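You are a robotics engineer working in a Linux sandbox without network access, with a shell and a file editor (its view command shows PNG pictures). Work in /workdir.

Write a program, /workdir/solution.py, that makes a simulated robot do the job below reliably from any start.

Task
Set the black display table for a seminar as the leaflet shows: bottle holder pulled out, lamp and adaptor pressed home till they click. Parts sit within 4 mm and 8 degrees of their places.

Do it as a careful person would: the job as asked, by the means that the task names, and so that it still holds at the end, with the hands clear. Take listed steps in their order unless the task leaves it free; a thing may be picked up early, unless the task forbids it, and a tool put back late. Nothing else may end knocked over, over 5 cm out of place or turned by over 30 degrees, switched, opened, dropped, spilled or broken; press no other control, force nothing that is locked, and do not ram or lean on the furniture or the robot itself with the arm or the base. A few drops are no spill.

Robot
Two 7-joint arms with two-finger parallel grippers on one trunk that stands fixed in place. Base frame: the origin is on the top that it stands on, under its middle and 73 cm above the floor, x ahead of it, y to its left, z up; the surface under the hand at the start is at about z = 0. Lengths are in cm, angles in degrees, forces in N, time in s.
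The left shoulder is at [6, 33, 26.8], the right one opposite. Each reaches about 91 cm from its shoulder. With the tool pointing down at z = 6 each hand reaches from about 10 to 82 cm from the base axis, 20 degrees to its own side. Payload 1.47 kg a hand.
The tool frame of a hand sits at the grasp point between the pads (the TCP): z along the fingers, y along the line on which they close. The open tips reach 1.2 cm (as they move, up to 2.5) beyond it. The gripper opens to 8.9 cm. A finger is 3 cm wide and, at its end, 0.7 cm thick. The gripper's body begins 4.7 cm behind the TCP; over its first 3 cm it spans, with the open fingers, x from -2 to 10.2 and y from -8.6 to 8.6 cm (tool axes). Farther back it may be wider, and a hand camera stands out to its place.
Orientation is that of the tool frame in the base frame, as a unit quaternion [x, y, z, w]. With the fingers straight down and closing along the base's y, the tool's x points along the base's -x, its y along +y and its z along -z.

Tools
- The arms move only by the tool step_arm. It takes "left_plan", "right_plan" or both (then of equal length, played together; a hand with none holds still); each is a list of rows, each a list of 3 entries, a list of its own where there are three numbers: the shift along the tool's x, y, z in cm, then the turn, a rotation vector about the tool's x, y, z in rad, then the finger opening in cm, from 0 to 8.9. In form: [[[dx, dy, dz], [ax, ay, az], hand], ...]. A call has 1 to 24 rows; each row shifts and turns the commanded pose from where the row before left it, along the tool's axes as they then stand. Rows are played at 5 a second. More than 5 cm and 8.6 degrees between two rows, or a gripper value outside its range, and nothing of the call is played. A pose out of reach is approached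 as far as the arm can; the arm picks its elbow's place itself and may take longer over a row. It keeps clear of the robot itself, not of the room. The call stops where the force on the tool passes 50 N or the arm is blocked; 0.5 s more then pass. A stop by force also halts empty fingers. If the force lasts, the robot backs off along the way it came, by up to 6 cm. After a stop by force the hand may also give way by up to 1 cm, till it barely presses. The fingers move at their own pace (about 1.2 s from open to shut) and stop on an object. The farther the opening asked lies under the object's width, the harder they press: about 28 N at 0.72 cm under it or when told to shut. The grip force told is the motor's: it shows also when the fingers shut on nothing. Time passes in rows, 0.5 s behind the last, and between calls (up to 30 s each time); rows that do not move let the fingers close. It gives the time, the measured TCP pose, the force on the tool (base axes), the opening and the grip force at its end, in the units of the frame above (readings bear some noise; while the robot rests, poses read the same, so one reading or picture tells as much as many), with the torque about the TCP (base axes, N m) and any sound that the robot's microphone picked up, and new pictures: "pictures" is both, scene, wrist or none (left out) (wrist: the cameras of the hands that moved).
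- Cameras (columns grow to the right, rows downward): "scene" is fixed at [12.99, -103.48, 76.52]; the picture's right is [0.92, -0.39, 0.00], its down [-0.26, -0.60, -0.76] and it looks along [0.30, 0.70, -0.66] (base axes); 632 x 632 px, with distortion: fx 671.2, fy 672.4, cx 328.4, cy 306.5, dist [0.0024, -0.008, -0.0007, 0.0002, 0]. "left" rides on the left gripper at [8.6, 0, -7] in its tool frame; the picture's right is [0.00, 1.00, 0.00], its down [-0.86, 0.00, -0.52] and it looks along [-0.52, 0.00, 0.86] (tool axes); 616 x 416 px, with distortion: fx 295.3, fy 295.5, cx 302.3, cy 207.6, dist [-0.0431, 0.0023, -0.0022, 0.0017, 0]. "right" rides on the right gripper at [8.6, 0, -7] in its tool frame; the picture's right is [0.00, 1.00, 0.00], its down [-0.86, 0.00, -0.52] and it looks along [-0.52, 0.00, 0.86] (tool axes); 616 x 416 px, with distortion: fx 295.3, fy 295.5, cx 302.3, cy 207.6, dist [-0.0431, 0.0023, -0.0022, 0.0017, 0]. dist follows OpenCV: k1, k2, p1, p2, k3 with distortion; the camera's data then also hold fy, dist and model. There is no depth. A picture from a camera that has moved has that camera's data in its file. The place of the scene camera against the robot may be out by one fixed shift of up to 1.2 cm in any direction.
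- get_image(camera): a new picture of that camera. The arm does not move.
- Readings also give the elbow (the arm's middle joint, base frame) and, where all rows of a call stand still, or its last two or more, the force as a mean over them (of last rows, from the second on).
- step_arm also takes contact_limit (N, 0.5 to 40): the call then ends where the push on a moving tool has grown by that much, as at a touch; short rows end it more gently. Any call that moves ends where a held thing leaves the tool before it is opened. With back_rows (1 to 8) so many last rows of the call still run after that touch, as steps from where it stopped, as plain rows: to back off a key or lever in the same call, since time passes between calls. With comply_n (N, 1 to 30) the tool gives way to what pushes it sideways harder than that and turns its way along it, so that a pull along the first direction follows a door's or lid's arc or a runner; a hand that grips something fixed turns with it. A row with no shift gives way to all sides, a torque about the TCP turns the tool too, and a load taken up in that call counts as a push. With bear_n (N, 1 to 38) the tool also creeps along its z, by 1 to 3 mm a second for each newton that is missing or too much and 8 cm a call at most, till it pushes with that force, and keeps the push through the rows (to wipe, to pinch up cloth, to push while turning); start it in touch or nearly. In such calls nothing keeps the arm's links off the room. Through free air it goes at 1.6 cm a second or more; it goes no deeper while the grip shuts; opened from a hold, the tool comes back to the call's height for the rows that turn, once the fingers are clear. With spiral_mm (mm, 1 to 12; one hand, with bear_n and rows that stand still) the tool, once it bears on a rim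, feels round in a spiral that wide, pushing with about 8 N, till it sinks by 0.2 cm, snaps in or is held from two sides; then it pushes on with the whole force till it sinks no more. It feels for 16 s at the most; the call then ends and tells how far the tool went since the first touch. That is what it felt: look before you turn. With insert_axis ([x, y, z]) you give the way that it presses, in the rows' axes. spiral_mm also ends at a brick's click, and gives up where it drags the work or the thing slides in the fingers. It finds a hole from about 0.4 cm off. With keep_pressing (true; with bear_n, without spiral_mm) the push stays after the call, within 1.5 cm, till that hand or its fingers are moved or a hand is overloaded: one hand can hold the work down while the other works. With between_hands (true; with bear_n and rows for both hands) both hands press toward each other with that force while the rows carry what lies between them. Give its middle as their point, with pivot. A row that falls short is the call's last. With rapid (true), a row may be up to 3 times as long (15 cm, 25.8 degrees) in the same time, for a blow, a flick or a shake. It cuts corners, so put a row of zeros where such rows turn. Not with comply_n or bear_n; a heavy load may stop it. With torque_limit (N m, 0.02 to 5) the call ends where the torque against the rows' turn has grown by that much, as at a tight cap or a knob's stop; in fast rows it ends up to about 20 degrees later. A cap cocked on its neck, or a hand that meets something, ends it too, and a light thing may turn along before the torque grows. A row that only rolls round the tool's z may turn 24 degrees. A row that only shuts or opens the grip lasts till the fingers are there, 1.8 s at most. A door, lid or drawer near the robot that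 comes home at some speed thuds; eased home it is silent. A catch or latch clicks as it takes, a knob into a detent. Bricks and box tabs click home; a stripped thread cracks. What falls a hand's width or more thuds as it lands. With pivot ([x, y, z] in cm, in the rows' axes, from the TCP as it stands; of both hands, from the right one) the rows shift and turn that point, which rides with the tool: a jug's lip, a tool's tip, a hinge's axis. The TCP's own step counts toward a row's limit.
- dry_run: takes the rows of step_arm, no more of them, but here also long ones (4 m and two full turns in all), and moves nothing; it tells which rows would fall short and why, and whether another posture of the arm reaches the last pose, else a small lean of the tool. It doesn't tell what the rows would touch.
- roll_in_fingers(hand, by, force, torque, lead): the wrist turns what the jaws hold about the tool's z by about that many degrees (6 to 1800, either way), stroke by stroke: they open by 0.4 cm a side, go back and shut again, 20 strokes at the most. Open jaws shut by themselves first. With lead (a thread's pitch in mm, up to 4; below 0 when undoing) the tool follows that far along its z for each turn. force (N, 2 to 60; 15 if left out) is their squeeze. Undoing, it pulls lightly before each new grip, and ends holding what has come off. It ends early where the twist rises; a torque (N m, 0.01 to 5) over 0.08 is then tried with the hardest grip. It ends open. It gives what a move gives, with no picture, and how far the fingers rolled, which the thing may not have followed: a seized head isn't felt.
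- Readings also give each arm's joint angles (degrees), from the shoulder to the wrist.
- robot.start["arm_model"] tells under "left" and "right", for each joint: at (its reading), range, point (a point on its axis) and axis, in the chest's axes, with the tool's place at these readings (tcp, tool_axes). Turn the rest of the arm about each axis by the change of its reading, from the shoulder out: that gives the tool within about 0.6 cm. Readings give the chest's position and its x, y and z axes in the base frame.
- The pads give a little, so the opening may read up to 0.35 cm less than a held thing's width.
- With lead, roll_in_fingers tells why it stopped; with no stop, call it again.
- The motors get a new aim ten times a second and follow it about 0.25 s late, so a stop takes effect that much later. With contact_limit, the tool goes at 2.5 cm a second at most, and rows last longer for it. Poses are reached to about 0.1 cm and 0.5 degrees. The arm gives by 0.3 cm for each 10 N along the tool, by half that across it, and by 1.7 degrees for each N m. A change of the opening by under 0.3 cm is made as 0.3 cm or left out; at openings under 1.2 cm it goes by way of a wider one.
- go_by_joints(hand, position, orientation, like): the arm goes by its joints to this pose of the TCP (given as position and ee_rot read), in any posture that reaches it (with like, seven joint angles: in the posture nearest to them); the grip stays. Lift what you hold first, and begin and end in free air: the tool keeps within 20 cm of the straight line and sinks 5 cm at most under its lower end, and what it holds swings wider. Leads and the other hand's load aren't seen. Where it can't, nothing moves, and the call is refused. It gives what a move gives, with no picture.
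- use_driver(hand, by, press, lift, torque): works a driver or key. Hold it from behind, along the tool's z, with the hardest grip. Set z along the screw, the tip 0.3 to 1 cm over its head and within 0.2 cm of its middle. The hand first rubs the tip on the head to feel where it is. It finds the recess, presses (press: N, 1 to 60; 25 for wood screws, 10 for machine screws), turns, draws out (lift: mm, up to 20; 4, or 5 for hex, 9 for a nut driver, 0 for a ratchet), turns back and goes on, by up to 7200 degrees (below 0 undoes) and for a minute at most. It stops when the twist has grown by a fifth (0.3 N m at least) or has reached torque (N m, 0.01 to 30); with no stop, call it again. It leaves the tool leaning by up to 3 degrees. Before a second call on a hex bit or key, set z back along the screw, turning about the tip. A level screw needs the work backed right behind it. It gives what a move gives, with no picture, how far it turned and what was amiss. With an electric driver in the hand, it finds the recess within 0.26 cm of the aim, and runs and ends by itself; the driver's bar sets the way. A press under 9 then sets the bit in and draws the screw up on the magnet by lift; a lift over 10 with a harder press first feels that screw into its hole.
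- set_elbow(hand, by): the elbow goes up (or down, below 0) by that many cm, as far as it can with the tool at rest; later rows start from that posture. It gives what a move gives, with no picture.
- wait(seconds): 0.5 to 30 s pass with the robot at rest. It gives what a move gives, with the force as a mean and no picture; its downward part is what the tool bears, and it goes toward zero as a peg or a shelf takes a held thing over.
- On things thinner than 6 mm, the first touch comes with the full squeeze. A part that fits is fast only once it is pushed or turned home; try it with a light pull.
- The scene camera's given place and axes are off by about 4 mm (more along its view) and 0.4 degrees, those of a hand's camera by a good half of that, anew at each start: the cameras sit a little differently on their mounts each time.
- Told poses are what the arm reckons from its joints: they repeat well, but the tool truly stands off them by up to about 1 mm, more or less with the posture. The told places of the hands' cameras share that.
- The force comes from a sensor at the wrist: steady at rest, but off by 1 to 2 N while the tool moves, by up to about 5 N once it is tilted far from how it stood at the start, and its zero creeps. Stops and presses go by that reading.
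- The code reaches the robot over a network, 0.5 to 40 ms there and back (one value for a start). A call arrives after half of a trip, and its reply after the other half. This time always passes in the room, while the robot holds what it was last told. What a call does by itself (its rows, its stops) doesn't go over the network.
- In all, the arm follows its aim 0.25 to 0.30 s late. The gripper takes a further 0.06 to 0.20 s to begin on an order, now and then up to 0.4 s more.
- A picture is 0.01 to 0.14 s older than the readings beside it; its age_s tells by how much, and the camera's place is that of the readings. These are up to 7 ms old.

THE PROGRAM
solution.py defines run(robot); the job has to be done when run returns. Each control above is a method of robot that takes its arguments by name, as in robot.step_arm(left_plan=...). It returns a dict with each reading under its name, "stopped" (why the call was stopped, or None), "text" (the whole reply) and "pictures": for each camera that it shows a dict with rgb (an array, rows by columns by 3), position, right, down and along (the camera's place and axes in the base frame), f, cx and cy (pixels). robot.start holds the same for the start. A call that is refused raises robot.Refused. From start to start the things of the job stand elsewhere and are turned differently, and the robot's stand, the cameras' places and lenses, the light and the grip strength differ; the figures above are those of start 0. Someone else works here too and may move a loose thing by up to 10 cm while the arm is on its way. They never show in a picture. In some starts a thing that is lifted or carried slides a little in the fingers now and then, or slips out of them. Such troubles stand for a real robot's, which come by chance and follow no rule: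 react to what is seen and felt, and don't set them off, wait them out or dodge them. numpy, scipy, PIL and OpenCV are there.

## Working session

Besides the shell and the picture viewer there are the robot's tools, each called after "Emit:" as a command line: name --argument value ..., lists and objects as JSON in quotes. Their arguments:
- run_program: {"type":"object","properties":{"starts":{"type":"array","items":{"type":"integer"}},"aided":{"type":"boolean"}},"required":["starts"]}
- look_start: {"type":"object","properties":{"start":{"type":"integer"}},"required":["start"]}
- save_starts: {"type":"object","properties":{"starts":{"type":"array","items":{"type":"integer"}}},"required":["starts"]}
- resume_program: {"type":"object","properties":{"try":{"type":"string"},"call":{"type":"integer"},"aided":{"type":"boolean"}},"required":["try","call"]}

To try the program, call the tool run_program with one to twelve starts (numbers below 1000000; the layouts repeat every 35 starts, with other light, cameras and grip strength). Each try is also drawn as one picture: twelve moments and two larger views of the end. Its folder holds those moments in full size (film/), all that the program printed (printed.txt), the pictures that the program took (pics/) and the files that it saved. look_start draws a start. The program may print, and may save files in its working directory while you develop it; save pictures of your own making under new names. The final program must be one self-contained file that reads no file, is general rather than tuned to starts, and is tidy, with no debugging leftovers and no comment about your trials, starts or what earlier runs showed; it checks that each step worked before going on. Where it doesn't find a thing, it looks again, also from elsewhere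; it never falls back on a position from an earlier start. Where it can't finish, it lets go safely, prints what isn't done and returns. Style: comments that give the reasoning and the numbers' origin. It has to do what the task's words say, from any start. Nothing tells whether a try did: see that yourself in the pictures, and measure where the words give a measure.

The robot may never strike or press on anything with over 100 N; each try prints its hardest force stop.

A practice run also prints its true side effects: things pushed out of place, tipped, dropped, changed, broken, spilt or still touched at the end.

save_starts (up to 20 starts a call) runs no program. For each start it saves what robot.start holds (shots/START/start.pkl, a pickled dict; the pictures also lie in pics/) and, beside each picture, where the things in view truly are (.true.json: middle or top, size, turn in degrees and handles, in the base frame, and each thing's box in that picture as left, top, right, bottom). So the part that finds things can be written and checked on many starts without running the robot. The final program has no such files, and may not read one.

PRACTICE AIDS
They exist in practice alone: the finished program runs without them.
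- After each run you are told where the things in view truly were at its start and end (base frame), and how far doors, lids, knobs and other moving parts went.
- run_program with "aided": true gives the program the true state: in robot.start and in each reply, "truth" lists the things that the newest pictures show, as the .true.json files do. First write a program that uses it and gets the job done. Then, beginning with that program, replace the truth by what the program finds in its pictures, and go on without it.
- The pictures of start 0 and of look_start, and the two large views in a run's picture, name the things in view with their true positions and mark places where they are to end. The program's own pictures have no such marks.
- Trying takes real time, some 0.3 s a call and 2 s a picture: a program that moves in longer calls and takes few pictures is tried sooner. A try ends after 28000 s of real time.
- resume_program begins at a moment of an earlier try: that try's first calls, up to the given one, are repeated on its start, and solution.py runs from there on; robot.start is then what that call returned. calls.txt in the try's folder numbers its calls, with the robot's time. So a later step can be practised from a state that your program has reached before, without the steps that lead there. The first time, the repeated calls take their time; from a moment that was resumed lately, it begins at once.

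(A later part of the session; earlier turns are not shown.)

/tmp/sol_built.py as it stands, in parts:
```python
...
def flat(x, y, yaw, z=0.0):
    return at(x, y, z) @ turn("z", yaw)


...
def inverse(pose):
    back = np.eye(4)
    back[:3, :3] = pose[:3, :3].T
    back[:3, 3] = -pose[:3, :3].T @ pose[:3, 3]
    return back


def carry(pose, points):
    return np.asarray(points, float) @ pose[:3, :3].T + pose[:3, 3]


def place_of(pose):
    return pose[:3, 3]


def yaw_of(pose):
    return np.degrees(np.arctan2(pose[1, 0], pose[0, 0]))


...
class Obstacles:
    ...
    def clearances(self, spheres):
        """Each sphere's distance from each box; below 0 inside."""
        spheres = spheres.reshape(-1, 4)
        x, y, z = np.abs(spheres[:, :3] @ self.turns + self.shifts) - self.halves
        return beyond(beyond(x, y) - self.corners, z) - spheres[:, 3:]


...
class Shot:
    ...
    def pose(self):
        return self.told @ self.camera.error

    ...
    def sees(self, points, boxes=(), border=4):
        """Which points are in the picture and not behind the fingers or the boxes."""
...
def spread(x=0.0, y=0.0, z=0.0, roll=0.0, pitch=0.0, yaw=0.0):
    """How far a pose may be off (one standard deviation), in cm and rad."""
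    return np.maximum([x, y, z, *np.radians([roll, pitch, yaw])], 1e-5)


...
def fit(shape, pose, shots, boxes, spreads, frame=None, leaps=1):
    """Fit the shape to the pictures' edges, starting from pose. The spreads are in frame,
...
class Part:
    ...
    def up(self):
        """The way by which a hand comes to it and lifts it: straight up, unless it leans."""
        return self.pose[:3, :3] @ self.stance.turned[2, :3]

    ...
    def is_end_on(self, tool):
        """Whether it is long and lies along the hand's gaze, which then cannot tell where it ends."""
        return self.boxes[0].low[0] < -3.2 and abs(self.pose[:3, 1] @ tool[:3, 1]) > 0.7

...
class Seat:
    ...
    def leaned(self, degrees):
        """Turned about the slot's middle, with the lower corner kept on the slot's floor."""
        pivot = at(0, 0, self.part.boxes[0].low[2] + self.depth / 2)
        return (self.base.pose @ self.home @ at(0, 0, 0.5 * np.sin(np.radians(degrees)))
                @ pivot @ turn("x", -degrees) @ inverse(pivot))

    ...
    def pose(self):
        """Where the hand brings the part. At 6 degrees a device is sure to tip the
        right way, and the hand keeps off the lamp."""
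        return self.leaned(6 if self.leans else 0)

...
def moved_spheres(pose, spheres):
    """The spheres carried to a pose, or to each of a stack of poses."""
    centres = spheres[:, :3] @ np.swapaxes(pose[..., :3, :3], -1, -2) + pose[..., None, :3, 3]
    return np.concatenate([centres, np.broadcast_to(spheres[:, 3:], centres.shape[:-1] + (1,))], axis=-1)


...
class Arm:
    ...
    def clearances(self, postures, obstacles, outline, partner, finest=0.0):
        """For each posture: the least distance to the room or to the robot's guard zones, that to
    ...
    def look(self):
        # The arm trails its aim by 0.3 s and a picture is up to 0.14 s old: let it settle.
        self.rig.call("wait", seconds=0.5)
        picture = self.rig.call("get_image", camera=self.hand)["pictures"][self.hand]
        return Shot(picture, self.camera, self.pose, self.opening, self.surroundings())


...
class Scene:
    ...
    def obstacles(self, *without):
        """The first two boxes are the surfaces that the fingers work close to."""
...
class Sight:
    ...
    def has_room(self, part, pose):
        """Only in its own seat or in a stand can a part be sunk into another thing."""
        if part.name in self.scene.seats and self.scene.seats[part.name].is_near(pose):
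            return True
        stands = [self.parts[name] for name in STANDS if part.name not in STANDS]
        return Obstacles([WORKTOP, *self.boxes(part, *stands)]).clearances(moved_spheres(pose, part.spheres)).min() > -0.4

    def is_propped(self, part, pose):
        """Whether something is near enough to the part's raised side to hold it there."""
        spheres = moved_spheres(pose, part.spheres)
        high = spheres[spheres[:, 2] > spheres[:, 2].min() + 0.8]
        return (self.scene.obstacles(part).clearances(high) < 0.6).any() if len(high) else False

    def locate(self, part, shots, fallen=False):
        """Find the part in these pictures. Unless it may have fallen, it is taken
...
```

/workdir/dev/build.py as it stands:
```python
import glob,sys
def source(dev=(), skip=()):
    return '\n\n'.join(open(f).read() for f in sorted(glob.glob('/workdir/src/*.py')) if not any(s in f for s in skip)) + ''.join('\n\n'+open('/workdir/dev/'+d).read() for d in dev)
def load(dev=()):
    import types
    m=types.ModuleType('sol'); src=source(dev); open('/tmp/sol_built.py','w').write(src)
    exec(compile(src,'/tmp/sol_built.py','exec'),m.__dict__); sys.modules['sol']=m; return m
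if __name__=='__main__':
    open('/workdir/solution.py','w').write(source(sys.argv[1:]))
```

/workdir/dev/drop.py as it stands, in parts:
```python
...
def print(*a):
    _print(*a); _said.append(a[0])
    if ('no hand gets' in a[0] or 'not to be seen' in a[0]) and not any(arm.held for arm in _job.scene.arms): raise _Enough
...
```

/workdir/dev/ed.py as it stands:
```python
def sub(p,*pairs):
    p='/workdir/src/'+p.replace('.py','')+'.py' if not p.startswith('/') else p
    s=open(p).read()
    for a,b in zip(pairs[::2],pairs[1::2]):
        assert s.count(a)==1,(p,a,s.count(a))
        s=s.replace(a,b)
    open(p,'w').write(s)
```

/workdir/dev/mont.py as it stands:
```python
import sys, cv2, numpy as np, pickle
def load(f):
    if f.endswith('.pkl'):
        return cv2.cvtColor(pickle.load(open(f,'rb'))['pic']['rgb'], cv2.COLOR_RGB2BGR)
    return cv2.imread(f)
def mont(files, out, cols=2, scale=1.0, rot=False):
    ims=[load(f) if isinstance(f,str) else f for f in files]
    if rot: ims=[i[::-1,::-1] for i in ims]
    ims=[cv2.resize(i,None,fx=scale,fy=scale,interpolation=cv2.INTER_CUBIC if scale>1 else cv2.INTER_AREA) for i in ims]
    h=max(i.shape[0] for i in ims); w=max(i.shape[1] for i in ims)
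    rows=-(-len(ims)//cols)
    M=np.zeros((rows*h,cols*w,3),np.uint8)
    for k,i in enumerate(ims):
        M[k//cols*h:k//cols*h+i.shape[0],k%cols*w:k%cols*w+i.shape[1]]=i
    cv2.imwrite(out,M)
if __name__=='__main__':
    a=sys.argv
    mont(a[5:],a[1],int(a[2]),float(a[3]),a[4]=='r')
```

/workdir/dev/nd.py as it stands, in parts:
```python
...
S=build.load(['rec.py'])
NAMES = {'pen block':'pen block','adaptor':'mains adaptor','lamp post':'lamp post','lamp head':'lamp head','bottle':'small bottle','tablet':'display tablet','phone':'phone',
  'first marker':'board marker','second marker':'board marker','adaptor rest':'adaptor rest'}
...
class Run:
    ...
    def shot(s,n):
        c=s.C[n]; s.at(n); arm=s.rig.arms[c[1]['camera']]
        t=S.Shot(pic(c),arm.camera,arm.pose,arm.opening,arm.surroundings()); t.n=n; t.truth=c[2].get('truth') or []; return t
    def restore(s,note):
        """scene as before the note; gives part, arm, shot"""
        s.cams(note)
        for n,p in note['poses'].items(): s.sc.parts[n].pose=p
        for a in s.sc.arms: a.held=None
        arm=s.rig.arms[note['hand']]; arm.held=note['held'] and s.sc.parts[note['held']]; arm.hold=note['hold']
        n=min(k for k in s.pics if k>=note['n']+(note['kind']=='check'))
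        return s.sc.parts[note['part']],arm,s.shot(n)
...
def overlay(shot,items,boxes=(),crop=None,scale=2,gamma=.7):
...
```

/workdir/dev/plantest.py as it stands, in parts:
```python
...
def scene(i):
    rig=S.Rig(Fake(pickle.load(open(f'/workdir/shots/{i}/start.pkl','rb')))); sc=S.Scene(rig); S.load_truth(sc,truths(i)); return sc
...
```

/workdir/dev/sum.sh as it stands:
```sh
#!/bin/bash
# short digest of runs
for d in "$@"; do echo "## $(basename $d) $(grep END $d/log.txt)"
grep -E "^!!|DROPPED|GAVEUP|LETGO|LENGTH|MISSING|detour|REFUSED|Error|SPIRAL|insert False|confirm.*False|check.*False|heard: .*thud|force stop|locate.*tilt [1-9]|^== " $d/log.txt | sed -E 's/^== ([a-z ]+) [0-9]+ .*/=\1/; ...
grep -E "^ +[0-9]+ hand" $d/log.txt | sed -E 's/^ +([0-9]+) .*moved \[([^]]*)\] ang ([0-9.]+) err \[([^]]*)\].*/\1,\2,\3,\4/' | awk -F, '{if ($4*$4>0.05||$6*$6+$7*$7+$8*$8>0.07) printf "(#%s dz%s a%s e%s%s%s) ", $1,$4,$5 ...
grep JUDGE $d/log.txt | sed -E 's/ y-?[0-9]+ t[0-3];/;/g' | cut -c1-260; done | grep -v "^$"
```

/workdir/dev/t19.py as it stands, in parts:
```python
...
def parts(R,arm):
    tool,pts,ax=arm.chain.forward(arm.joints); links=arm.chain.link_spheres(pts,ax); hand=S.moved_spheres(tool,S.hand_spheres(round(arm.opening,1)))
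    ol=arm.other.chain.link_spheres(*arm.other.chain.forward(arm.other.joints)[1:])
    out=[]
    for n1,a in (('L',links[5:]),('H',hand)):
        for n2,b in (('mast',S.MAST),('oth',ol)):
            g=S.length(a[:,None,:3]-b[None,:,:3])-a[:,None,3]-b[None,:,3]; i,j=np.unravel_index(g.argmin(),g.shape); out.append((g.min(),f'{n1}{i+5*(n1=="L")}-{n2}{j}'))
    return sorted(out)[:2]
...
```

```bash
cd /workdir/dev; export OMP_NUM_THREADS=1 OPENBLAS_NUM_THREADS=1; (timeout 560 python3 dry.py $(seq 0 17) > /tmp/dry_a.txt 2>&1 &) ; timeout 560 python3 dry.py $(seq 18 34) > /tmp/dry_b.txt 2>&1; sleep 15; cat /tmp/dry_a.txt /tmp/dry_b.txt | sed -E 's/ \^[0-9]+//g' | cut -c1-260
```

```text
0 bloc:l2.3 mark:r0.0 mark:r0.4 adap:r0.5 post:r0.0 head:r1.4 bott:l0.0 tabl:r0.8 phon:r0.0 | hops 115 14s
1 bloc:l2.3 mark:l0.0 mark:l0.4 adap:l4.1 post:r0.0 head:r5.0 bott:l0.0 ->[9,-15,8] bott:l0.0 tabl:r0.6 phon:r0.3 | hops 118 17s
2 bloc:l2.0 mark:l0.3 mark:l0.9 adap:l0.0 post:l0.0 head:l1.5 bott:r0.2 ->[9,-9,8] bott:l0.0 tabl:r0.8 phon:r0.2 | hops 119 19s
3 bloc:l1.1 mark:l0.0 mark:l0.4 adap:r0.8 post:r0.0 head:r7.5 bott:r0.0 ->[19,9,8] bott:l0.0 tabl:r2.3 phon:r0.1 | hops 123 20s
4 bloc:l7.7 mark:l0.2 mark:l1.1 adap:r0.0 post:l0.0 head:l1.5 bott:l2.1 tabl:r1.0 phon:r0.4 | hops 132 17s
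5 bloc:r3.1 mark:l0.0 mark:l0.4 adap:l2.2 post:l0.0 head:l1.5 bott:l0.0 ->[9,-15,8] bott:l0.0 tabl:r0.5 phon:r0.1 | hops 144 22s
6 bloc:r1.5 mark:l0.0 mark:l0.4 adap:r1.9 post:l0.0 head:l1.7 bott:l0.0 ->[9,-15,8] bott:l0.0 tabl:r1.6 phon:r0.8 | hops 169 25s
7 bloc:r0.2 mark:l0.0 mark:l0.4 adap:r2.2 post:l0.0 head:l1.9 bott:r0.0 ->[14,-3,8] bott:l0.0 tabl:r0.5 phon:r0.4 | hops 165 23s
8 bott:r0.0 ->[33,25,15] bloc:l2.9 mark:l0.0 mark:l0.4 adap:r2.3 post:l0.0 head:l0.0 bott:l0.9 tabl:r1.5 phon:r1.2 | hops 170 20s
9 bloc:l2.5 mark:l0.0 mark:l0.4 adap:r2.2 post:r0.0 head:r5.9 bott:r0.5 tabl:r0.8 phon:r0.1 | hops 114 13s
10 bloc:r0.2 mark:l0.4 mark:l0.8 adap:r4.2 post:l0.0 head:l3.1 ->[9,-21,1] head:r5.5 bott:l1.1 tabl:r1.7 phon:r0.1 | hops 162 28s
11 bloc:r5.6 mark:l0.0 mark:l0.4 adap:l0.0 post:l0.0 head:l3.1 ->[9,-15,1] head:l1.5 bott:r1.6 tabl:r3.7 phon:r0.0 | hops 126 19s
12 bloc:l3.0 mark:l0.0 mark:l1.8 adap:r0.4 post:r1.9 head:r5.2 bott:l0.0 tabl:r0.6 phon:r0.3 | hops 113 14s
13 bloc:l0.2 mark:l0.0 mark:l0.4 adap:l0.0 post:l0.0 head:l4.1 ->[9,-21,1] head:r5.5 bott:l0.2 ->[9,-15,8] bott:l0.0 tabl:r0.4 phon:r0.0 | hops 153 29s
14 bloc:r0.2 mark:l0.0 mark:l0.4 adap:l0.0 post:l0.0 head:l1.9 bott:l2.0 tabl:r1.1 phon:r0.5 | hops 138 14s
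15 bloc:l2.1 mark:l0.0 mark:l0.4 adap:r2.0 post:l0.0 head:r6.1 bott:r1.5 tabl:r0.4 phon:r0.0 | hops 121 14s
18 bloc:r4.2 mark:l0.0 mark:l0.4 adap:l2.4 post:r1.5 head:r12.5 ->[9,-21,1] head:r5.5 bott:l0.9 tabl:r0.6 phon:r0.3 | hops 139 27s
19 bloc:r1.4 mark:l0.0 mark:l0.4 adap:r0.0 post:l0.0 head:l0.6 bott:l1.5 tabl:r0.6 phon:r0.4 | hops 164 20s
20 incomplete 'display table bottle holder'
21 bloc:r0.2 mark:l0.0 mark:l0.4 adap:l0.5 post:r2.9 head:r8.9 ->[19,21,1] head:r1.0 bott:r0.3 tabl:r1.1 phon:r1.4 | hops 131 22s
22 bloc:r1.0 mark:l0.0 mark:l0.4 adap:l0.0 post:l0.1 head:l3.9 bott:r0.2 ->[9,-9,8] bott:l0.0 tabl:r1.2 phon:r1.0 | hops 148 18s
23 bloc:l2.9 mark:l0.0 mark:l0.4 adap:l1.5 post:r0.0 head:r5.9 bott:l0.0 tabl:r0.5 phon:r0.3 | hops 114 13s
24 bloc:r0.2 mark:l0.0 mark:l0.4 adap:l2.2 post:l0.0 head:l1.5 bott:r0.2 ->[9,-9,8] bott:l0.0 tabl:r1.6 phon:r1.3 | hops 145 18s
25 bloc:r0.2 mark:l0.0 mark:l0.4 adap:l0.7 post:l0.0 head:l2.3 ->[9,-15,1] head:l1.5 bott:l0.0 tabl:r0.6 phon:r0.1 | hops 144 18s
26 bloc:l0.2 mark:l0.0 mark:l0.4 adap:l0.8 post:l0.0 head:l1.5 bott:l0.0 ->[9,-15,8] bott:l0.0 tabl:r0.9 phon:r0.2 | hops 120 18s
27 bloc:l1.1 mark:l0.0 mark:l0.4 adap:l1.8 post:l1.5 head:l5.6 ->[9,-21,1] head:r5.8 bott:r0.0 ->[33,15,15] bott:l0.0 tabl:r1.2 phon:r1.3 | hops 126 20s
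28 bloc:l0.2 mark:l0.6 mark:l0.9 adap:r2.8 post:l0.0 head:l2.2 bott:l1.6 tabl:r0.4 phon:r0.2 | hops 135 14s
29 bloc:l2.1 mark:r1.5 mark:l1.8 adap:r0.4 post:l0.0 head:l0.9 bott:r0.2 tabl:r0.4 phon:r0.1 | hops 141 18s
30 bloc:r0.9 mark:l0.0 mark:l0.4 adap:l3.2 post:l0.0 head:l1.5 bott:l0.0 tabl:r0.4 phon:r0.0 | hops 141 14s
31 bott:r0.1 ->[14,-3,8] bloc:r1.6 mark:l0.0 mark:l0.4 adap:r0.7 post:l0.0 head:l4.4 bott:l0.0 tabl:r0.6 phon:r0.2 | hops 165 23s
32 bloc:r2.1 mark:r0.0 mark:l0.4 adap:l5.9 ->[14,9,3] adap:r0.0 post:r0.0 head:r3.4 bott:l0.0 tabl:r0.9 phon:r0.0 | hops 147 22s
33 bloc:l0.3 mark:l0.0 mark:l0.4 adap:r0.8 post:r0.0 head:r4.1 bott:l0.0 ->[19,9,8] bott:l0.0 tabl:r2.0 phon:r0.1 | hops 121 21s
34 bloc:l0.4 mark:l0.0 mark:l0.4 adap:l1.5 post:r0.0 head:r3.0 bott:l0.0 tabl:r0.6 phon:r0.3 | hops 111 13s
```

```bash
cd /workdir; sleep 20; tail -3 /tmp/dry_a.txt | sed -E 's/ \^[0-9]+//g' | cut -c1-260; python3 dev/build.py rec.py spy.py
```

```text
14 bloc:r0.2 mark:l0.0 mark:l0.4 adap:l0.0 post:l0.0 head:l1.9 bott:l2.0 tabl:r1.1 phon:r0.5 | hops 138 14s
15 bloc:l2.1 mark:l0.0 mark:l0.4 adap:r2.0 post:l0.0 head:r6.1 bott:r1.5 tabl:r0.4 phon:r0.0 | hops 121 14s
16 bloc:l1.6 mark:l0.0 mark:l0.4 adap:l0.1 post:l0.0 head:l1.5 bott:r0.2 ->[9,-9,8] bott:l0.0 tabl:r3.2 phon:r0.0 | hops 131 20s
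```

Emit:
run_program --starts '[52,88,102]' --aided true

```text
start 52: the program ran to its end; ended at 882 s after 575 calls; force stops 0; side effects: none; picture: runs/020_start52/film.png
truly, at the start (base frame, cm): small bottle middle [11.4, 8.2, 8.3], turned 45.0 degrees; display tablet middle [31.1, -34.6, 8.1], turned -7.0 degrees; phone middle [30.6, -39.3, 8.2], turned -7.0 degrees; board marker middle [30.3, 36.5, 7.1], turned -77.0 degrees; board marker middle [31.7, 30.6, 7.1], turned -77.0 degrees; pen block middle [3.6, -12.9, 2.2], turned -152.0 degrees; lamp post middle [40.7, 32.5, 9.7], turned -77.0 degrees; lamp head middle [15.7, -21.4, 1.0], turned -58.0 degrees; mains adaptor middle [12.8, 22.1, 3.0], turned 177.0 degrees; leaflet middle [46.8, -3.6, 20.0], turned -95.0 degrees; marker board middle [35.6, 34.4, 1.8], turned -77.0 degrees; display table bottle holder middle [25.5, 16.4, 5.0], slid to 0.0 (shut 0.0, open 8.6); model table middle [17.1, 48.5, 2.7], turned -90.0 degrees; model star base middle [34.1, 56.9, 2.2], turned -90.0 degrees; model table rest middle [17.4, 53.2, 1.4], turned -90.0 degrees; model tablet middle [17.6, 61.4, 3.0], turned -90.0 degrees
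truly, at the end (base frame, cm): small bottle middle [15.4, 16.5, 9.5], turned -161.0 degrees; display tablet middle [18.9, -3.4, 11.3], turned 90.0 degrees; phone middle [19.1, -20.4, 11.5], turned 90.0 degrees; board marker middle [29.5, 6.5, 11.4], turned -138.0 degrees; board marker middle [29.5, 3.2, 11.4], turned 12.0 degrees; pen block middle [29.6, 4.9, 6.9], turned -90.0 degrees; lamp post middle [29.6, -24.3, 12.7], turned -90.0 degrees; lamp head middle [29.6, -18.7, 20.8], turned -90.0 degrees; mains adaptor middle [30.1, -12.0, 8.3], turned 90.0 degrees
truly, parts that move: display table bottle holder slides from 0 (shut) to 86 (open) mm: 0 at the start, 0 to 86 on the way, 86 at the end
Trouble: the lamp head did not stay where it was put

start 88: the program ran to its end; ended at 748 s after 502 calls; force stops 0; side effects: none; picture: runs/020_start88/film.png
truly, at the start (base frame, cm): small bottle middle [9.9, 3.0, 8.3], turned -22.0 degrees; display tablet middle [32.2, -54.8, 8.1], turned -7.0 degrees; phone middle [31.7, -59.5, 8.2], turned -7.0 degrees; board marker middle [39.7, 22.9, 7.1], turned -101.0 degrees; board marker middle [38.6, 17.0, 7.1], turned -101.0 degrees; pen block middle [19.2, -36.1, 2.2], turned 124.0 degrees; lamp post middle [47.6, 15.1, 9.7], turned -101.0 degrees; lamp head middle [18.1, -47.8, 1.0], turned 3.0 degrees; mains adaptor middle [11.9, -8.2, 3.0], turned 71.0 degrees; display table bottle holder middle [35.5, -3.6, 5.0], slid to 0.0 (shut 0.0, open 8.6); leaflet middle [55.7, -19.1, 20.0], turned -84.0 degrees; marker board middle [43.7, 18.9, 1.8], turned -101.0 degrees; adaptor rest middle [23.9, -27.6, 1.3], turned -90.0 degrees; model table middle [27.2, 28.5, 2.7], turned -90.0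 degrees; model table rest middle [27.4, 33.2, 1.4], turned -90.0 degrees; device block middle [31.9, -57.2, 1.5], turned -97.0 degrees
truly, at the end (base frame, cm): small bottle middle [25.5, -3.4, 9.5], turned -21.0 degrees; display tablet middle [28.9, -23.5, 11.2], turned 90.0 degrees; phone middle [29.1, -40.5, 11.5], turned 90.0 degrees; board marker middle [39.6, -13.3, 11.4], turned 139.0 degrees; board marker middle [39.6, -16.7, 11.4], turned -9.0 degrees; pen block middle [39.6, -15.0, 6.9], turned 90.0 degrees; lamp post middle [39.6, -44.3, 12.7], turned 0.0 degrees; lamp head middle [39.5, -38.7, 20.9], turned -89.0 degrees; mains adaptor middle [40.1, -32.2, 8.3], turned -90.0 degrees
truly, parts that move: display table bottle holder slides from 0 (shut) to 86 (open) mm: 0 at the start, 0 to 86 on the way, 86 at the end
Trouble: the lamp head did not stay where it was put

start 102: the program ran to its end; ended at 732 s after 473 calls; force stops 0; side effects: none; picture: runs/020_start102/film.png
truly, at the start (base frame, cm): display tablet middle [32.0, -62.6, 8.1], turned 9.0 degrees; phone middle [32.7, -67.3, 8.2], turned 9.0 degrees; board marker middle [43.6, 5.6, 7.1], turned -105.0 degrees; board marker middle [42.0, -0.2, 7.1], turned -105.0 degrees; pen block middle [25.3, -51.2, 2.2], turned 78.0 degrees; lamp post middle [50.8, -2.8, 9.7], turned -105.0 degrees; lamp head middle [11.0, -52.3, 1.0], turned 122.0 degrees; mains adaptor middle [24.7, -24.5, 1.5], turned -148.0 degrees; grey castor wheel middle [18.3, -81.8, 0.9], turned -90.0 degrees; grey castor wheel middle [18.3, -90.2, 0.9], turned -90.0 degrees; display table bottle holder middle [35.5, -13.6, 5.0], slid to 0.0 (shut 0.0, open 8.6); marker board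 middle [47.3, 1.3, 1.8], turned -105.0 degrees; castor stem middle [18.3, -97.5, 2.8], turned -90.0 degrees; device block middle [32.4, -65.0, 1.5], turned -81.0 degrees; castor body middle [32.4, -87.3, 2.8], turned -90.0 degrees; leaflet middle [56.8, -32.3, 20.0], turned -89.0 degrees
truly, at the end (base frame, cm): small bottle middle [25.5, -13.6, 9.5], turned 12.0 degrees; display tablet middle [28.9, -33.5, 11.3], turned 90.0 degrees; phone middle [29.1, -50.5, 11.5], turned 90.0 degrees; board marker middle [39.6, -23.6, 11.4], turned -15.0 degrees; board marker middle [39.7, -26.9, 11.4], turned -16.0 degrees; pen block middle [39.6, -25.1, 6.9], turned 90.0 degrees; lamp post middle [39.6, -54.3, 12.7], turned 0.0 degrees; lamp head middle [39.7, -48.7, 20.8], turned -91.0 degrees; mains adaptor middle [40.1, -42.1, 8.3], turned -90.0 degrees
truly, parts that move: display table bottle holder slides from 0 (shut) to 86 (open) mm: 0 at the start, 0 to 86 on the way, 86 at the end
```

```bash
cd /workdir; bash dev/sum.sh runs/020_*; for d in runs/020_start52 runs/020_start88; do grep -n -B12 -A8 "did not stay" $d/log.txt | cut -c1-220; done
```

```text
## 020_start102 END 732.3 cpu 60.46
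     55 locate adaptor 10 ([-5.0,7.4,1.5],'up',[-0.0,1.0,-0.0]) err [0.07,-0.04,-0.0] yaw -1.4 tilt 90
=pen block =first marker sp =second marker sp =adaptor 
     detour adaptor (np.float64(6.0),[14.0,9.0,3.0])
sp =lamp post =lamp head sp == pull 338 =bottle =tablet =phone 
(#84 dz 0.41 a0.08 e0.04 -0.05 -0.07) JUDGE bloc [9.9,6.9,6.9]; mark [9.9,8.4,11.4]; mark [10.0,5.1,11.4]; adap [10.4,-10.1,8.3]; post [9.9,-22.3,12.7]; head [10.0,-16.8,20.8]; bott [-4.2,18.4,9.5]; tabl [-0.8,-1.5,11.3] y90 t34; phon [-0.6,-18.5,11.5] y90 t32
## 020_start52 END 882.1 cpu 80.67
=pen block =first marker =second marker =adaptor sp =lamp post =lamp head 
     detour lamp head (np.float64(7.6),[9.0,-21.0,1.0])
     308 confirm lamp head False 0.00/0 off 0.10 0.0 err [0.01,0.05,-1.0] yaw 0.0 tilt 0
   !! 308 Trouble: the lamp head did not stay where it was put
=lamp head sp == pull 396 
     detour bottle (np.float64(0.1),[27.7,20.0,15.0])
=bottle =tablet =phone 
JUDGE bloc [9.9,6.9,6.9]; mark [9.8,8.5,11.4]; mark [9.8,5.2,11.4]; adap [10.4,-10.0,8.3]; post [9.9,-22.3,12.7]; head [9.9,-16.7,20.8]; bott [-4.3,18.5,9.5]; tabl [-0.8,-1.4,11.3] y90 t34; phon [-0.6,-18.4,11.5] y90 t32
## 020_start88 END 748.0 cpu 81.59
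=pen block =first marker sp =second marker =adaptor sp =lamp post =lamp head 
     detour lamp head (np.float64(17.8),[9.0,-21.0,1.0])
     296 confirm lamp head False 0.00/0 off 0.03 0.0 err [0.07,0.1,-1.0] yaw 1.0 tilt 1
   !! 296 Trouble: the lamp head did not stay where it was put
=lamp head == pull 356 =bottle =tablet 
     439 insert False off [-0.01,0.11,0.53]
     443 LENGTH [-0.0,0.0,0.55]
=phone 
(#85 dz 0.38 a1.39 e0.1 -0.03 -0.05) JUDGE bloc [9.9,7.0,6.9]; mark [9.9,8.7,11.4]; mark [9.9,5.3,11.4]; adap [10.4,-10.2,8.3]; post [9.9,-22.3,12.7]; head [9.8,-16.8,20.9]; bott [-4.2,18.6,9.5]; tabl [-0.8,-1.5,11.2] y90 t34; phon [-0.6,-18.5,11.5] y90 t32
86-  detour lamp head (np.float64(7.6), [9.0, -21.0, 1.0])
87-  plan lamp head left 7.13 width 2.6 tilt 19.12
88-  289 check lamp head True 0.98/111 err [-0.01, -0.08, 0.0] yaw -0.1 tilt 0
89-  292 check lamp head True 0.83/96 err [-0.0, -0.07, 0.0] yaw -0.0 tilt 0
90-  297 rest 0.69/102 moved [0.0, 0.05, -0.0] ang 0.0 err [-0.02, -0.03, -0.01] yaw -0.2 tilt 0
91-  301 hand 0.77/120 0.77 moved [0.0, 0.0, 0.0] ang 0.0 err [0.05, 0.02, -0.01] yaw -0.1 tilt 0
92-      shift [0.0, 0.0, 0.0] 0.00/0
93-  304 hand 0.81/119 0.81 moved [0.0, 0.0, 0.0] ang 0.0 err [0.06, -0.06, 0.03] yaw -0.1 tilt 0
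94-      shift [0.0, 0.0, 0.0] 0.00/0
95-   # 306 step_arm 469.7 stopped in row 4 (left hand): TOUCH
96-  306 insert True off [-0.09, -0.05, -0.01]
97-  308 confirm lamp head False 0.00/0 off 0.10 0.0 err [0.01, 0.05, -1.0] yaw 0.0 tilt 0
98:!! 308 Trouble: the lamp head did not stay where it was put
99-  333 locate lamp head 3 ([-10.8, -19.1, 1.0], 'up', [0.0, -0.0, 1.0]) err [0.03, 0.02, 0.0] yaw 0.4 tilt 0
100-  336 ends lamp head 0.37 0.0
101-== lamp head 336 534.5 cpu 66.72
102-  plan lamp head left 0.56 width 2.6 tilt 0.0
103-  354 check lamp head True 0.87/139 err [0.03, -0.01, 0.0] yaw 0.3 tilt 0
104-  357 check lamp head True 0.86/111 err [0.03, -0.01, 0.0] yaw 0.2 tilt 0
105-  362 rest 0.80/37 moved [-0.0, 0.03, -0.0] ang 0.0 err [0.03, 0.09, 0.0] yaw 0.3 tilt 0
106-  368 hand 0.82/59 0.97 moved [0.03, -0.03, 0.02] ang 0.27 err [0.03, 0.05, -0.03] yaw 0.3 tilt 1
91-  detour lamp head (np.float64(17.8), [9.0, -21.0, 1.0])
92-  plan lamp head right 12.34 width 2.6 tilt 19.12
93-  273 check lamp head True 0.99/125 err [-0.02, 0.04, 0.0] yaw 0.3 tilt 0
94-  276 check lamp head True 0.88/134 err [-0.02, 0.06, 0.0] yaw 0.2 tilt 0
95-  281 rest 0.80/102 moved [-0.0, 0.06, -0.0] ang 0.0 err [0.01, 0.04, 0.01] yaw 1.3 tilt 0
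96-  289 hand 0.80/101 0.80 moved [0.0, 0.0, 0.0] ang 0.0 err [-0.02, 0.09, 0.04] yaw 0.7 tilt 1
97-      shift [0.0, 0.0, 0.0] 0.00/0
98-  292 hand 0.76/101 0.76 moved [0.0, 0.0, 0.0] ang 0.0 err [-0.05, 0.11, -0.02] yaw 1.3 tilt 1
99-      shift [0.0, 0.0, 0.0] 0.00/0
100-   # 294 step_arm 443.0 stopped in row 4 (right hand): TOUCH
101-  294 insert True off [-0.03, 0.0, -0.01]
102-  296 confirm lamp head False 0.00/0 off 0.03 0.0 err [0.07, 0.1, -1.0] yaw 1.0 tilt 1
103:!! 296 Trouble: the lamp head did not stay where it was put
104-  309 locate lamp head 3 ([-20.6, 1.0, 1.0], 'up', [0.0, -0.0, 1.0]) err [0.08, 0.05, -0.0] yaw -0.0 tilt 0
105-  312 ends lamp head -1.04 -1.0
106-== lamp head 312 481.2 cpu 70.51
107-  plan lamp head right 5.46 width 2.6 tilt 30.0
108-  318 check lamp head True 0.99/129 err [0.08, 0.07, -0.0] yaw -0.1 tilt 0
109-  321 check lamp head True 0.92/127 err [0.08, 0.08, -0.0] yaw -0.2 tilt 0
110-  326 rest 0.75/90 moved [0.0, 0.09, -0.0] ang 0.0 err [-0.07, 0.07, -0.04] yaw -0.1 tilt 0
111-  332 hand 0.70/90 0.71 moved [0.0, 0.0, 0.0] ang 0.0 err [-0.07, 0.12, -0.03] yaw -0.2 tilt 0
```

```bash
cd /workdir/dev; export OMP_NUM_THREADS=1 OPENBLAS_NUM_THREADS=1; cat > t29.py <<'EOF'
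"""t29.py run part n0 n1 : list all fits of one fall episode"""
from nd import *
d,name,n0,n1=sys.argv[1],sys.argv[2],int(sys.argv[3]),int(sys.argv[4])
R=Run(d); note=[x for x in R.notes if x['n']<=n0][-1]; R.restore(note); sc=R.sc
for a in sc.arms: a.held=None
shots=[R.shot(n) for n in R.pics if n0<n<=n1 and R.C[n][1]['camera']!='scene']; part=sc.parts[name]; part.pose=None
st=[x['poses'][name] for x in R.notes if x['poses'][name] is not None]; part.stand=st[0] if part.is_thin else None
F=S.fit; log=[]
def spy(*a,**k): r=F(*a,**k); log.append((r,k.get('leaps',1))); return r
S.fit=spy; ok=R.si.locate(part,shots,True); S.fit=F
tb=S.inverse(sc.table.pose)
print([(S.carry(tb,t['centre']).round(1),t['yaw'],t['tilt']) for s in shots for t in s.truth if t['name']==NAMES[name]][-1:])
for f,l in sorted(log,key=lambda x:-x[0].support*(x[0].count>60))[:int(sys.argv[5]) if len(sys.argv)>5 else 10]:
    print('%.2f/%d'%(f.support,f.count),'tilted' if l>1 else 'level ',S.place_of(tb@f.pose).round(1),f.pose[2,:3].round(2),round(S.yaw_of(f.pose)),R.si.has_room(part,f.pose),'*' if f.pose is part.pose else '')
best=part.pose if ok else max(log,key=lambda x:x[0].support*(x[0].count>100))[0].pose
mont([cv2.resize(overlay(s,[(part.shape,best,(0,0,255))],crop=(S.place_of(best),60)),(300,300)) for s in shots if s.sees(S.place_of(best))[0]][:8],'/workdir/v/a.png',4)
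EOF
python3 t29.py '019_start137' adaptor 438 453; cp ../v/a.png ../v/b.png; python3 t29.py '019_start137' adaptor 508 566
```

```text
[]
0.73/302 tilted [-15.2  39.5   3.1] [-0.14 -0.17  0.97] 43 True 
0.64/255 tilted [-15.3  40.    4.7] [-0.03  0.08 -1.  ] 44 True 
0.64/273 tilted [-15.2  40.    4.8] [ 0.05 -0.15 -0.99] -136 True *
0.63/302 tilted [-15.2  40.3   3. ] [0.11 0.06 0.99] 44 True 
0.59/300 level  [-15.3  40.1   3. ] [ 0. -0.  1.] 44 True 
0.53/357 tilted [-15.9  39.2   4.1] [-0.98 -0.16 -0.14] -84 True 
0.53/358 tilted [-15.9  39.2   4.1] [-0.97 -0.18 -0.14] -84 True 
0.51/370 tilted [-14.6  40.3   3.9] [-0.97  0.18  0.13] -81 True 
0.51/359 tilted [-14.7  41.    4.1] [-0.98 -0.17 -0.13] 98 True 
0.51/357 tilted [-14.7  41.    4.1] [-0.98 -0.16 -0.13] 97 True 
[(array([-17.2,  42.8,   1.5]), -119.0, 90)]
0.48/1062 tilted [-17.2  42.8   1.5] [-0.    1.    0.01] 61 True 
0.48/1061 level  [-17.2  42.9   1.5] [0. 1. 0.] 61 True 
0.48/1059 tilted [-17.2  42.8   1.5] [-0.01  1.    0.01] 61 True 
0.48/1061 level  [-17.2  42.9   1.5] [0. 1. 0.] 61 True 
0.33/1100 level  [-16.   43.2   1.5] [ 0.  1. -0.] -27 True 
0.33/1125 tilted [-16.   43.2   1.3] [0.02 1.   0.04] -28 True 
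0.33/1136 tilted [-15.7  42.    1.5] [-0.    1.    0.01] -118 True 
0.33/1126 tilted [-16.   43.2   1.3] [0.02 1.   0.04] -28 True 
0.33/1085 level  [-16.8  41.7   1.5] [-0.  1.  0.] 152 True 
0.33/1117 tilted [-16.9  41.7   1.4] [ 0.04  0.99 -0.1 ] 151 True 
```

View /workdir/v/b.png

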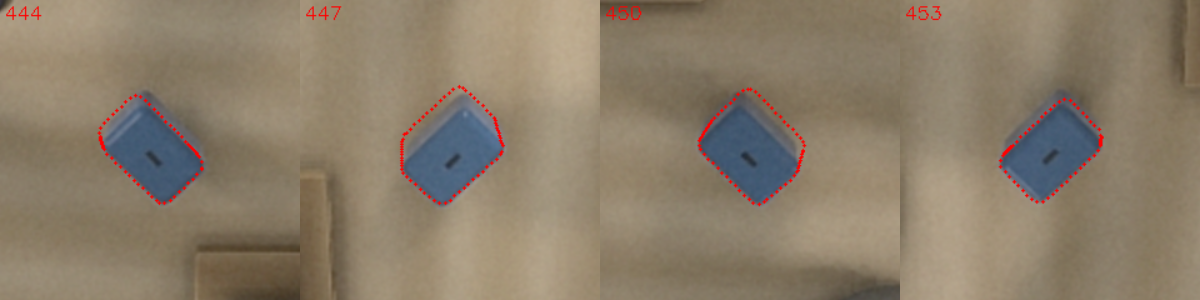

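View /workdir/v/a.png

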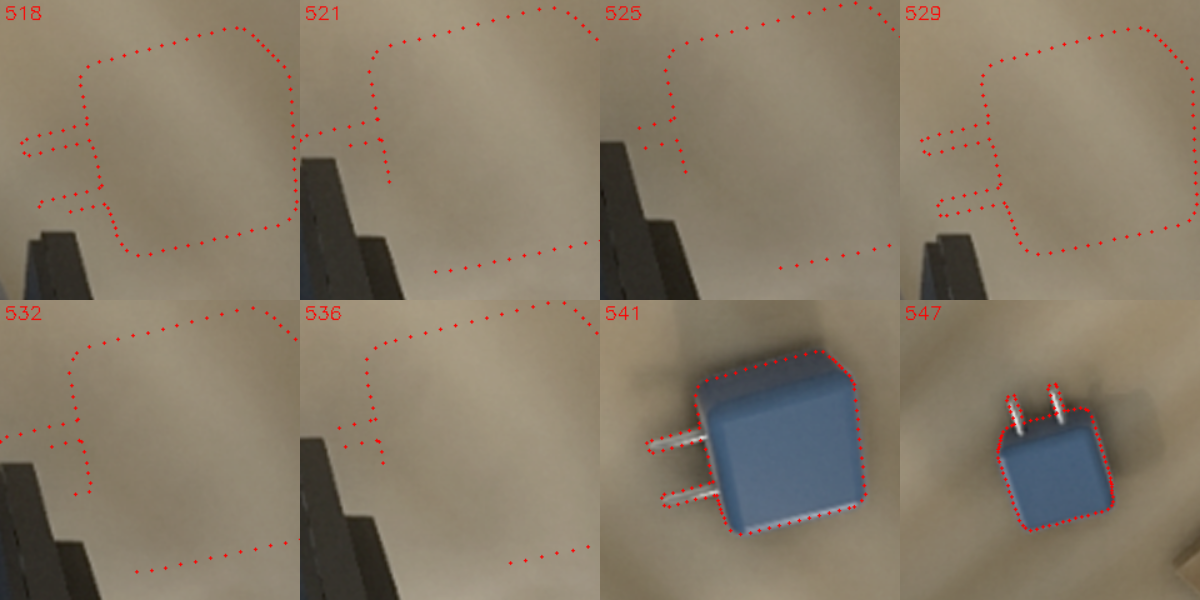

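```bash
cd /workdir/dev; export OMP_NUM_THREADS=1 OPENBLAS_NUM_THREADS=1; cat > t30.py <<'EOF'
from nd import *
R=Run('019_start137'); n0,n1=438,453; note=[x for x in R.notes if x['n']<=n0][-1]; R.restore(note); sc=R.sc
for a in sc.arms: a.held=None
shots=[R.shot(n) for n in R.pics if n0<n<=n1 and R.C[n][1]['camera']!='scene']; part=sc.parts['adaptor']
tb=sc.table.pose; ims=[]
P=tb@S.flat(-15.3,40.1,44-S.yaw_of(tb),3.0)
for sp in (S.spread(.5,.5,yaw=5),S.spread(.5,.5,.7,yaw=5),S.spread(0.5, 0.5, 0.7, 12, 12, 4)):
    f=S.fit(part.shape,P,shots,[],sp,leaps=3); print(f.support,S.place_of(S.inverse(tb)@f.pose),f.pose[2,:3])
    ims+=[cv2.resize(overlay(s,[(part.shape,f.pose,(0,0,255))],crop=(S.place_of(f.pose),35),scale=4),(280,280)) for s in shots]
mont(ims,'/workdir/v/a.png',4)
for n in range(425,470):
    c=R.C[n]
    if isinstance(c[2],dict):
        for t in c[2].get('truth') or []:
            if t['name']=='mains adaptor': print(n,S.carry(S.inverse(tb),t['centre']).round(2),t['yaw'],t['tilt'])
EOF
python3 t30.py | uniq -f1
```

```text
0.5931673079760156 [-15.3   40.07   3.  ] [ 0. -0.  1.]
0.5933704754854303 [-15.3   40.07   3.01] [ 0. -0.  1.]
0.6244603017382944 [-15.57  39.87   3.07] [-0.15  0.02  0.99]
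```

View /workdir/v/a.png

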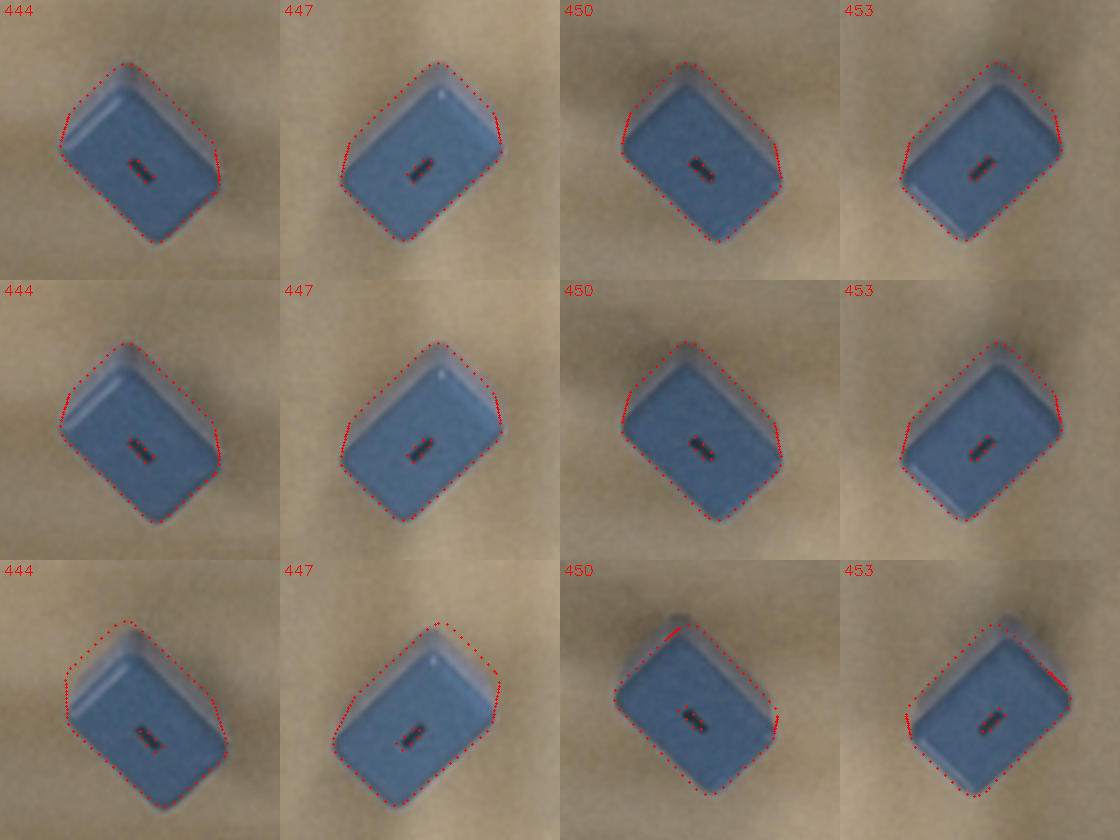

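```bash
cd /workdir/dev; export OMP_NUM_THREADS=1 OPENBLAS_NUM_THREADS=1; python3 - <<'EOF'
from ed import sub
sub('70_sight',
'''    def is_propped(self, part, pose):
        """Whether something is near enough to the part's raised side to hold it there."""
        spheres = moved_spheres(pose, part.spheres)
        high = spheres[spheres[:, 2] > spheres[:, 2].min() + 0.8]
        return (self.scene.obstacles(part).clearances(high) < 0.6).any() if len(high) else False
''','''    def doubt(self, part, pose):
        """How much more support a tilted fit needs than a level one: little if something
        is near enough to its raised side to prop it up. No support makes up for floating."""
        spheres = moved_spheres(pose, part.spheres)
        near = self.scene.obstacles(part).clearances(spheres).min(axis=1) < 0.6
        high = spheres[:, 2] > spheres[:, 2].min() + 0.8
        return 0.06 if (near & high).any() else 0.25 if near.any() else 1.0
''',
'''found.support + (0.06 if self.is_propped(part, tilted.pose) else 0.25):''','''found.support + self.doubt(part, tilted.pose):''',
'''            yield seat.rest, 0.7
''','''            yield from ((pose, 0.7) for pose in [seat.rest, seat.leaned(0)][:1 + seat.leans])
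''',
'''        part, shots = seat.part, [] if seat.part.is_end_on(arm.pose) and not seat.clicks else [arm.look()]
''','''        part, shots = seat.part, [] if seat.leans and seat.part.is_end_on(arm.pose) else [arm.look()]
''',
'''        view from where the hand is, it looks from across; a long part shows both ends only so."""''',
'''        view from where the hand is, it looks from across; a device shows both ends only so."""''')
EOF
python3 ep.py '019_start137,019_start150' 'adaptor|phone|post' 2>&1 | cut -c1-200
```

```text
0 019_start137 adaptor 438-453 4 10s 0.59/300 [-15.3 40.1  3. ] up [ 0. -0. 1.] tell [2.1, -1.3, -2.2, -1.3]
1 019_start137 adaptor 508-566 13 19s NONE best [(0.48, 1062, [-17.0, 43.0, 1.0]), (0.48, 1061, [-17.0, 43.0, 1.0])]
2 019_start137 lamp post 629-643 4 7s 0.90/580 [ 6.  7.5 15.2] up [ 0. -0. 1.] err [0.1 0. 0. ] t0
3 019_start137 lamp post 707-720 4 6s 0.59/117 [ 6.6 -31.3  8.5] up [0. 0. 1.]
4 019_start137 lamp post 785-798 4 8s 0.58/432 [-15.8 -21.2  1.8] up [-0. 1. -0.]
5 019_start137 phone 1003-1021 4 9s 0.90/539 [ -0.5 -43.7  1.9] up [0.12 0.97 0.22] tell [0.2, -0.2] err [-0.1 -0.2 -0.1] t100
6 019_start150 adaptor 730-744 4 12s 0.74/355 [-11.4 21.3  1.5] up [ 0. 1. -0.] tell [6.7, -2.1, -2.7, -2.5] err [-0. -0.1 -0. ] t90
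7 019_start150 lamp post 850-864 4 8s 0.63/580 [-6.5 7.9 8.5] up [ 0. -0. 1.] err [-0. 0. -0.] t0
8 019_start150 lamp post 873-886 4 8s 0.68/580 [-6.6 8.  8.5] up [ 0. -0. 1.] err [-0. 0. -0.] t0
9 019_start150 lamp post 891-904 4 8s 0.65/580 [-6.6 7.9 8.5] up [ 0. -0. 1.] err [-0. 0. -0.] t0
10 019_start150 phone 1351-1365 4 7s 0.94/448 [ 2.6 -18.9 12.4] up [-0. -0. 1.] tell [-0.1, 0.1] err [0.1 0. 0. ] t0
```

```bash
cd /workdir/dev; export OMP_NUM_THREADS=1 OPENBLAS_NUM_THREADS=1; grep -E "DROPPED lamp post|locate lamp post|^!!" ../runs/019_start137/log.txt | sed -n '/DROPPED lamp post/,$p' | head -20 | cut -c1-200; python3 t29.py '019_start137' 'lamp post' 707 720 4; cp ../v/a.png ../v/b.png; python3 t29.py '019_start137' 'lamp post' 785 798 4; python3 -c "
import cv2,numpy as np
a,b=cv2.imread('../v/b.png'),cv2.imread('../v/a.png'); w=max(a.shape[1],b.shape[1])
cv2.imwrite('../v/a.png',np.vstack([cv2.copyMakeBorder(x,0,0,0,w-x.shape[1],0) for x in (a,b)]))"
```

```text
DROPPED lamp post 629 from [6.0, 7.0, 22.0] to [([5.9, 7.4, 15.2], -175.0, 0)]
!! 629 Trouble: the lamp post was let fall
  643 locate lamp post 4 False 
  656 locate lamp post 8 False 
  679 locate lamp post 12 False 
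  701 locate lamp post 16 ([-10.0, -49.6, 9.3], 'up', [-0.06, 0.12, 0.99]) err [-15.94, -56.95, -5.88] yaw -7.9 tilt 0
!! 707 Trouble: the lamp post is no longer where it was
  720 locate lamp post 4 False 
  732 locate lamp post 8 False 
  755 locate lamp post 12 ([0.7, -27.4, 9.3], 'up', [-0.08, -0.19, 0.98]) err [-5.29, -34.84, -5.92] yaw 11.7 tilt 0
!! 785 Trouble: the lamp post is no longer where it was
  798 locate lamp post 4 ([21.3, -43.9, -1.1], 'up', [-0.54, 0.84, -0.04]) err [15.35, -51.34, -16.27] yaw -3.7 tilt 0
!! 798 Trouble: no hand gets at the lamp post
!! 840 Trouble: the bottle was let fall
!! 920 Trouble: the tablet was let fall
!! 1003 Trouble: the phone was let fall
[(array([ 5.9,  7.4, 15.2]), -175.0, 0)]
0.60/124 tilted [-19.1 -18.5   1.4] [ 0.01  1.   -0.04] 33 False 
0.59/117 level  [  6.6 -31.3   8.5] [0. 0. 1.] 1 True *
0.57/255 level  [-19.1 -18.7   1.8] [0. 1. 0.] 32 False 
0.56/204 tilted [-19.2 -18.3   1.4] [0.01 1.   0.01] -148 False 
[(array([ 5.9,  7.4, 15.2]), -175.0, 0)]
0.97/87 level  [18.4 -7.6  7.3] [-0.  1.  0.] -178 False 
0.96/157 level  [ 18.5 -13.    7.3] [ 0.  1. -0.] 1 False 
0.96/157 level  [ 18.5 -13.    7.3] [-0.  1.  0.] -179 False 
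0.90/93 level  [18.5 -9.9  7.3] [-0.  1.  0.] -178 False 
```

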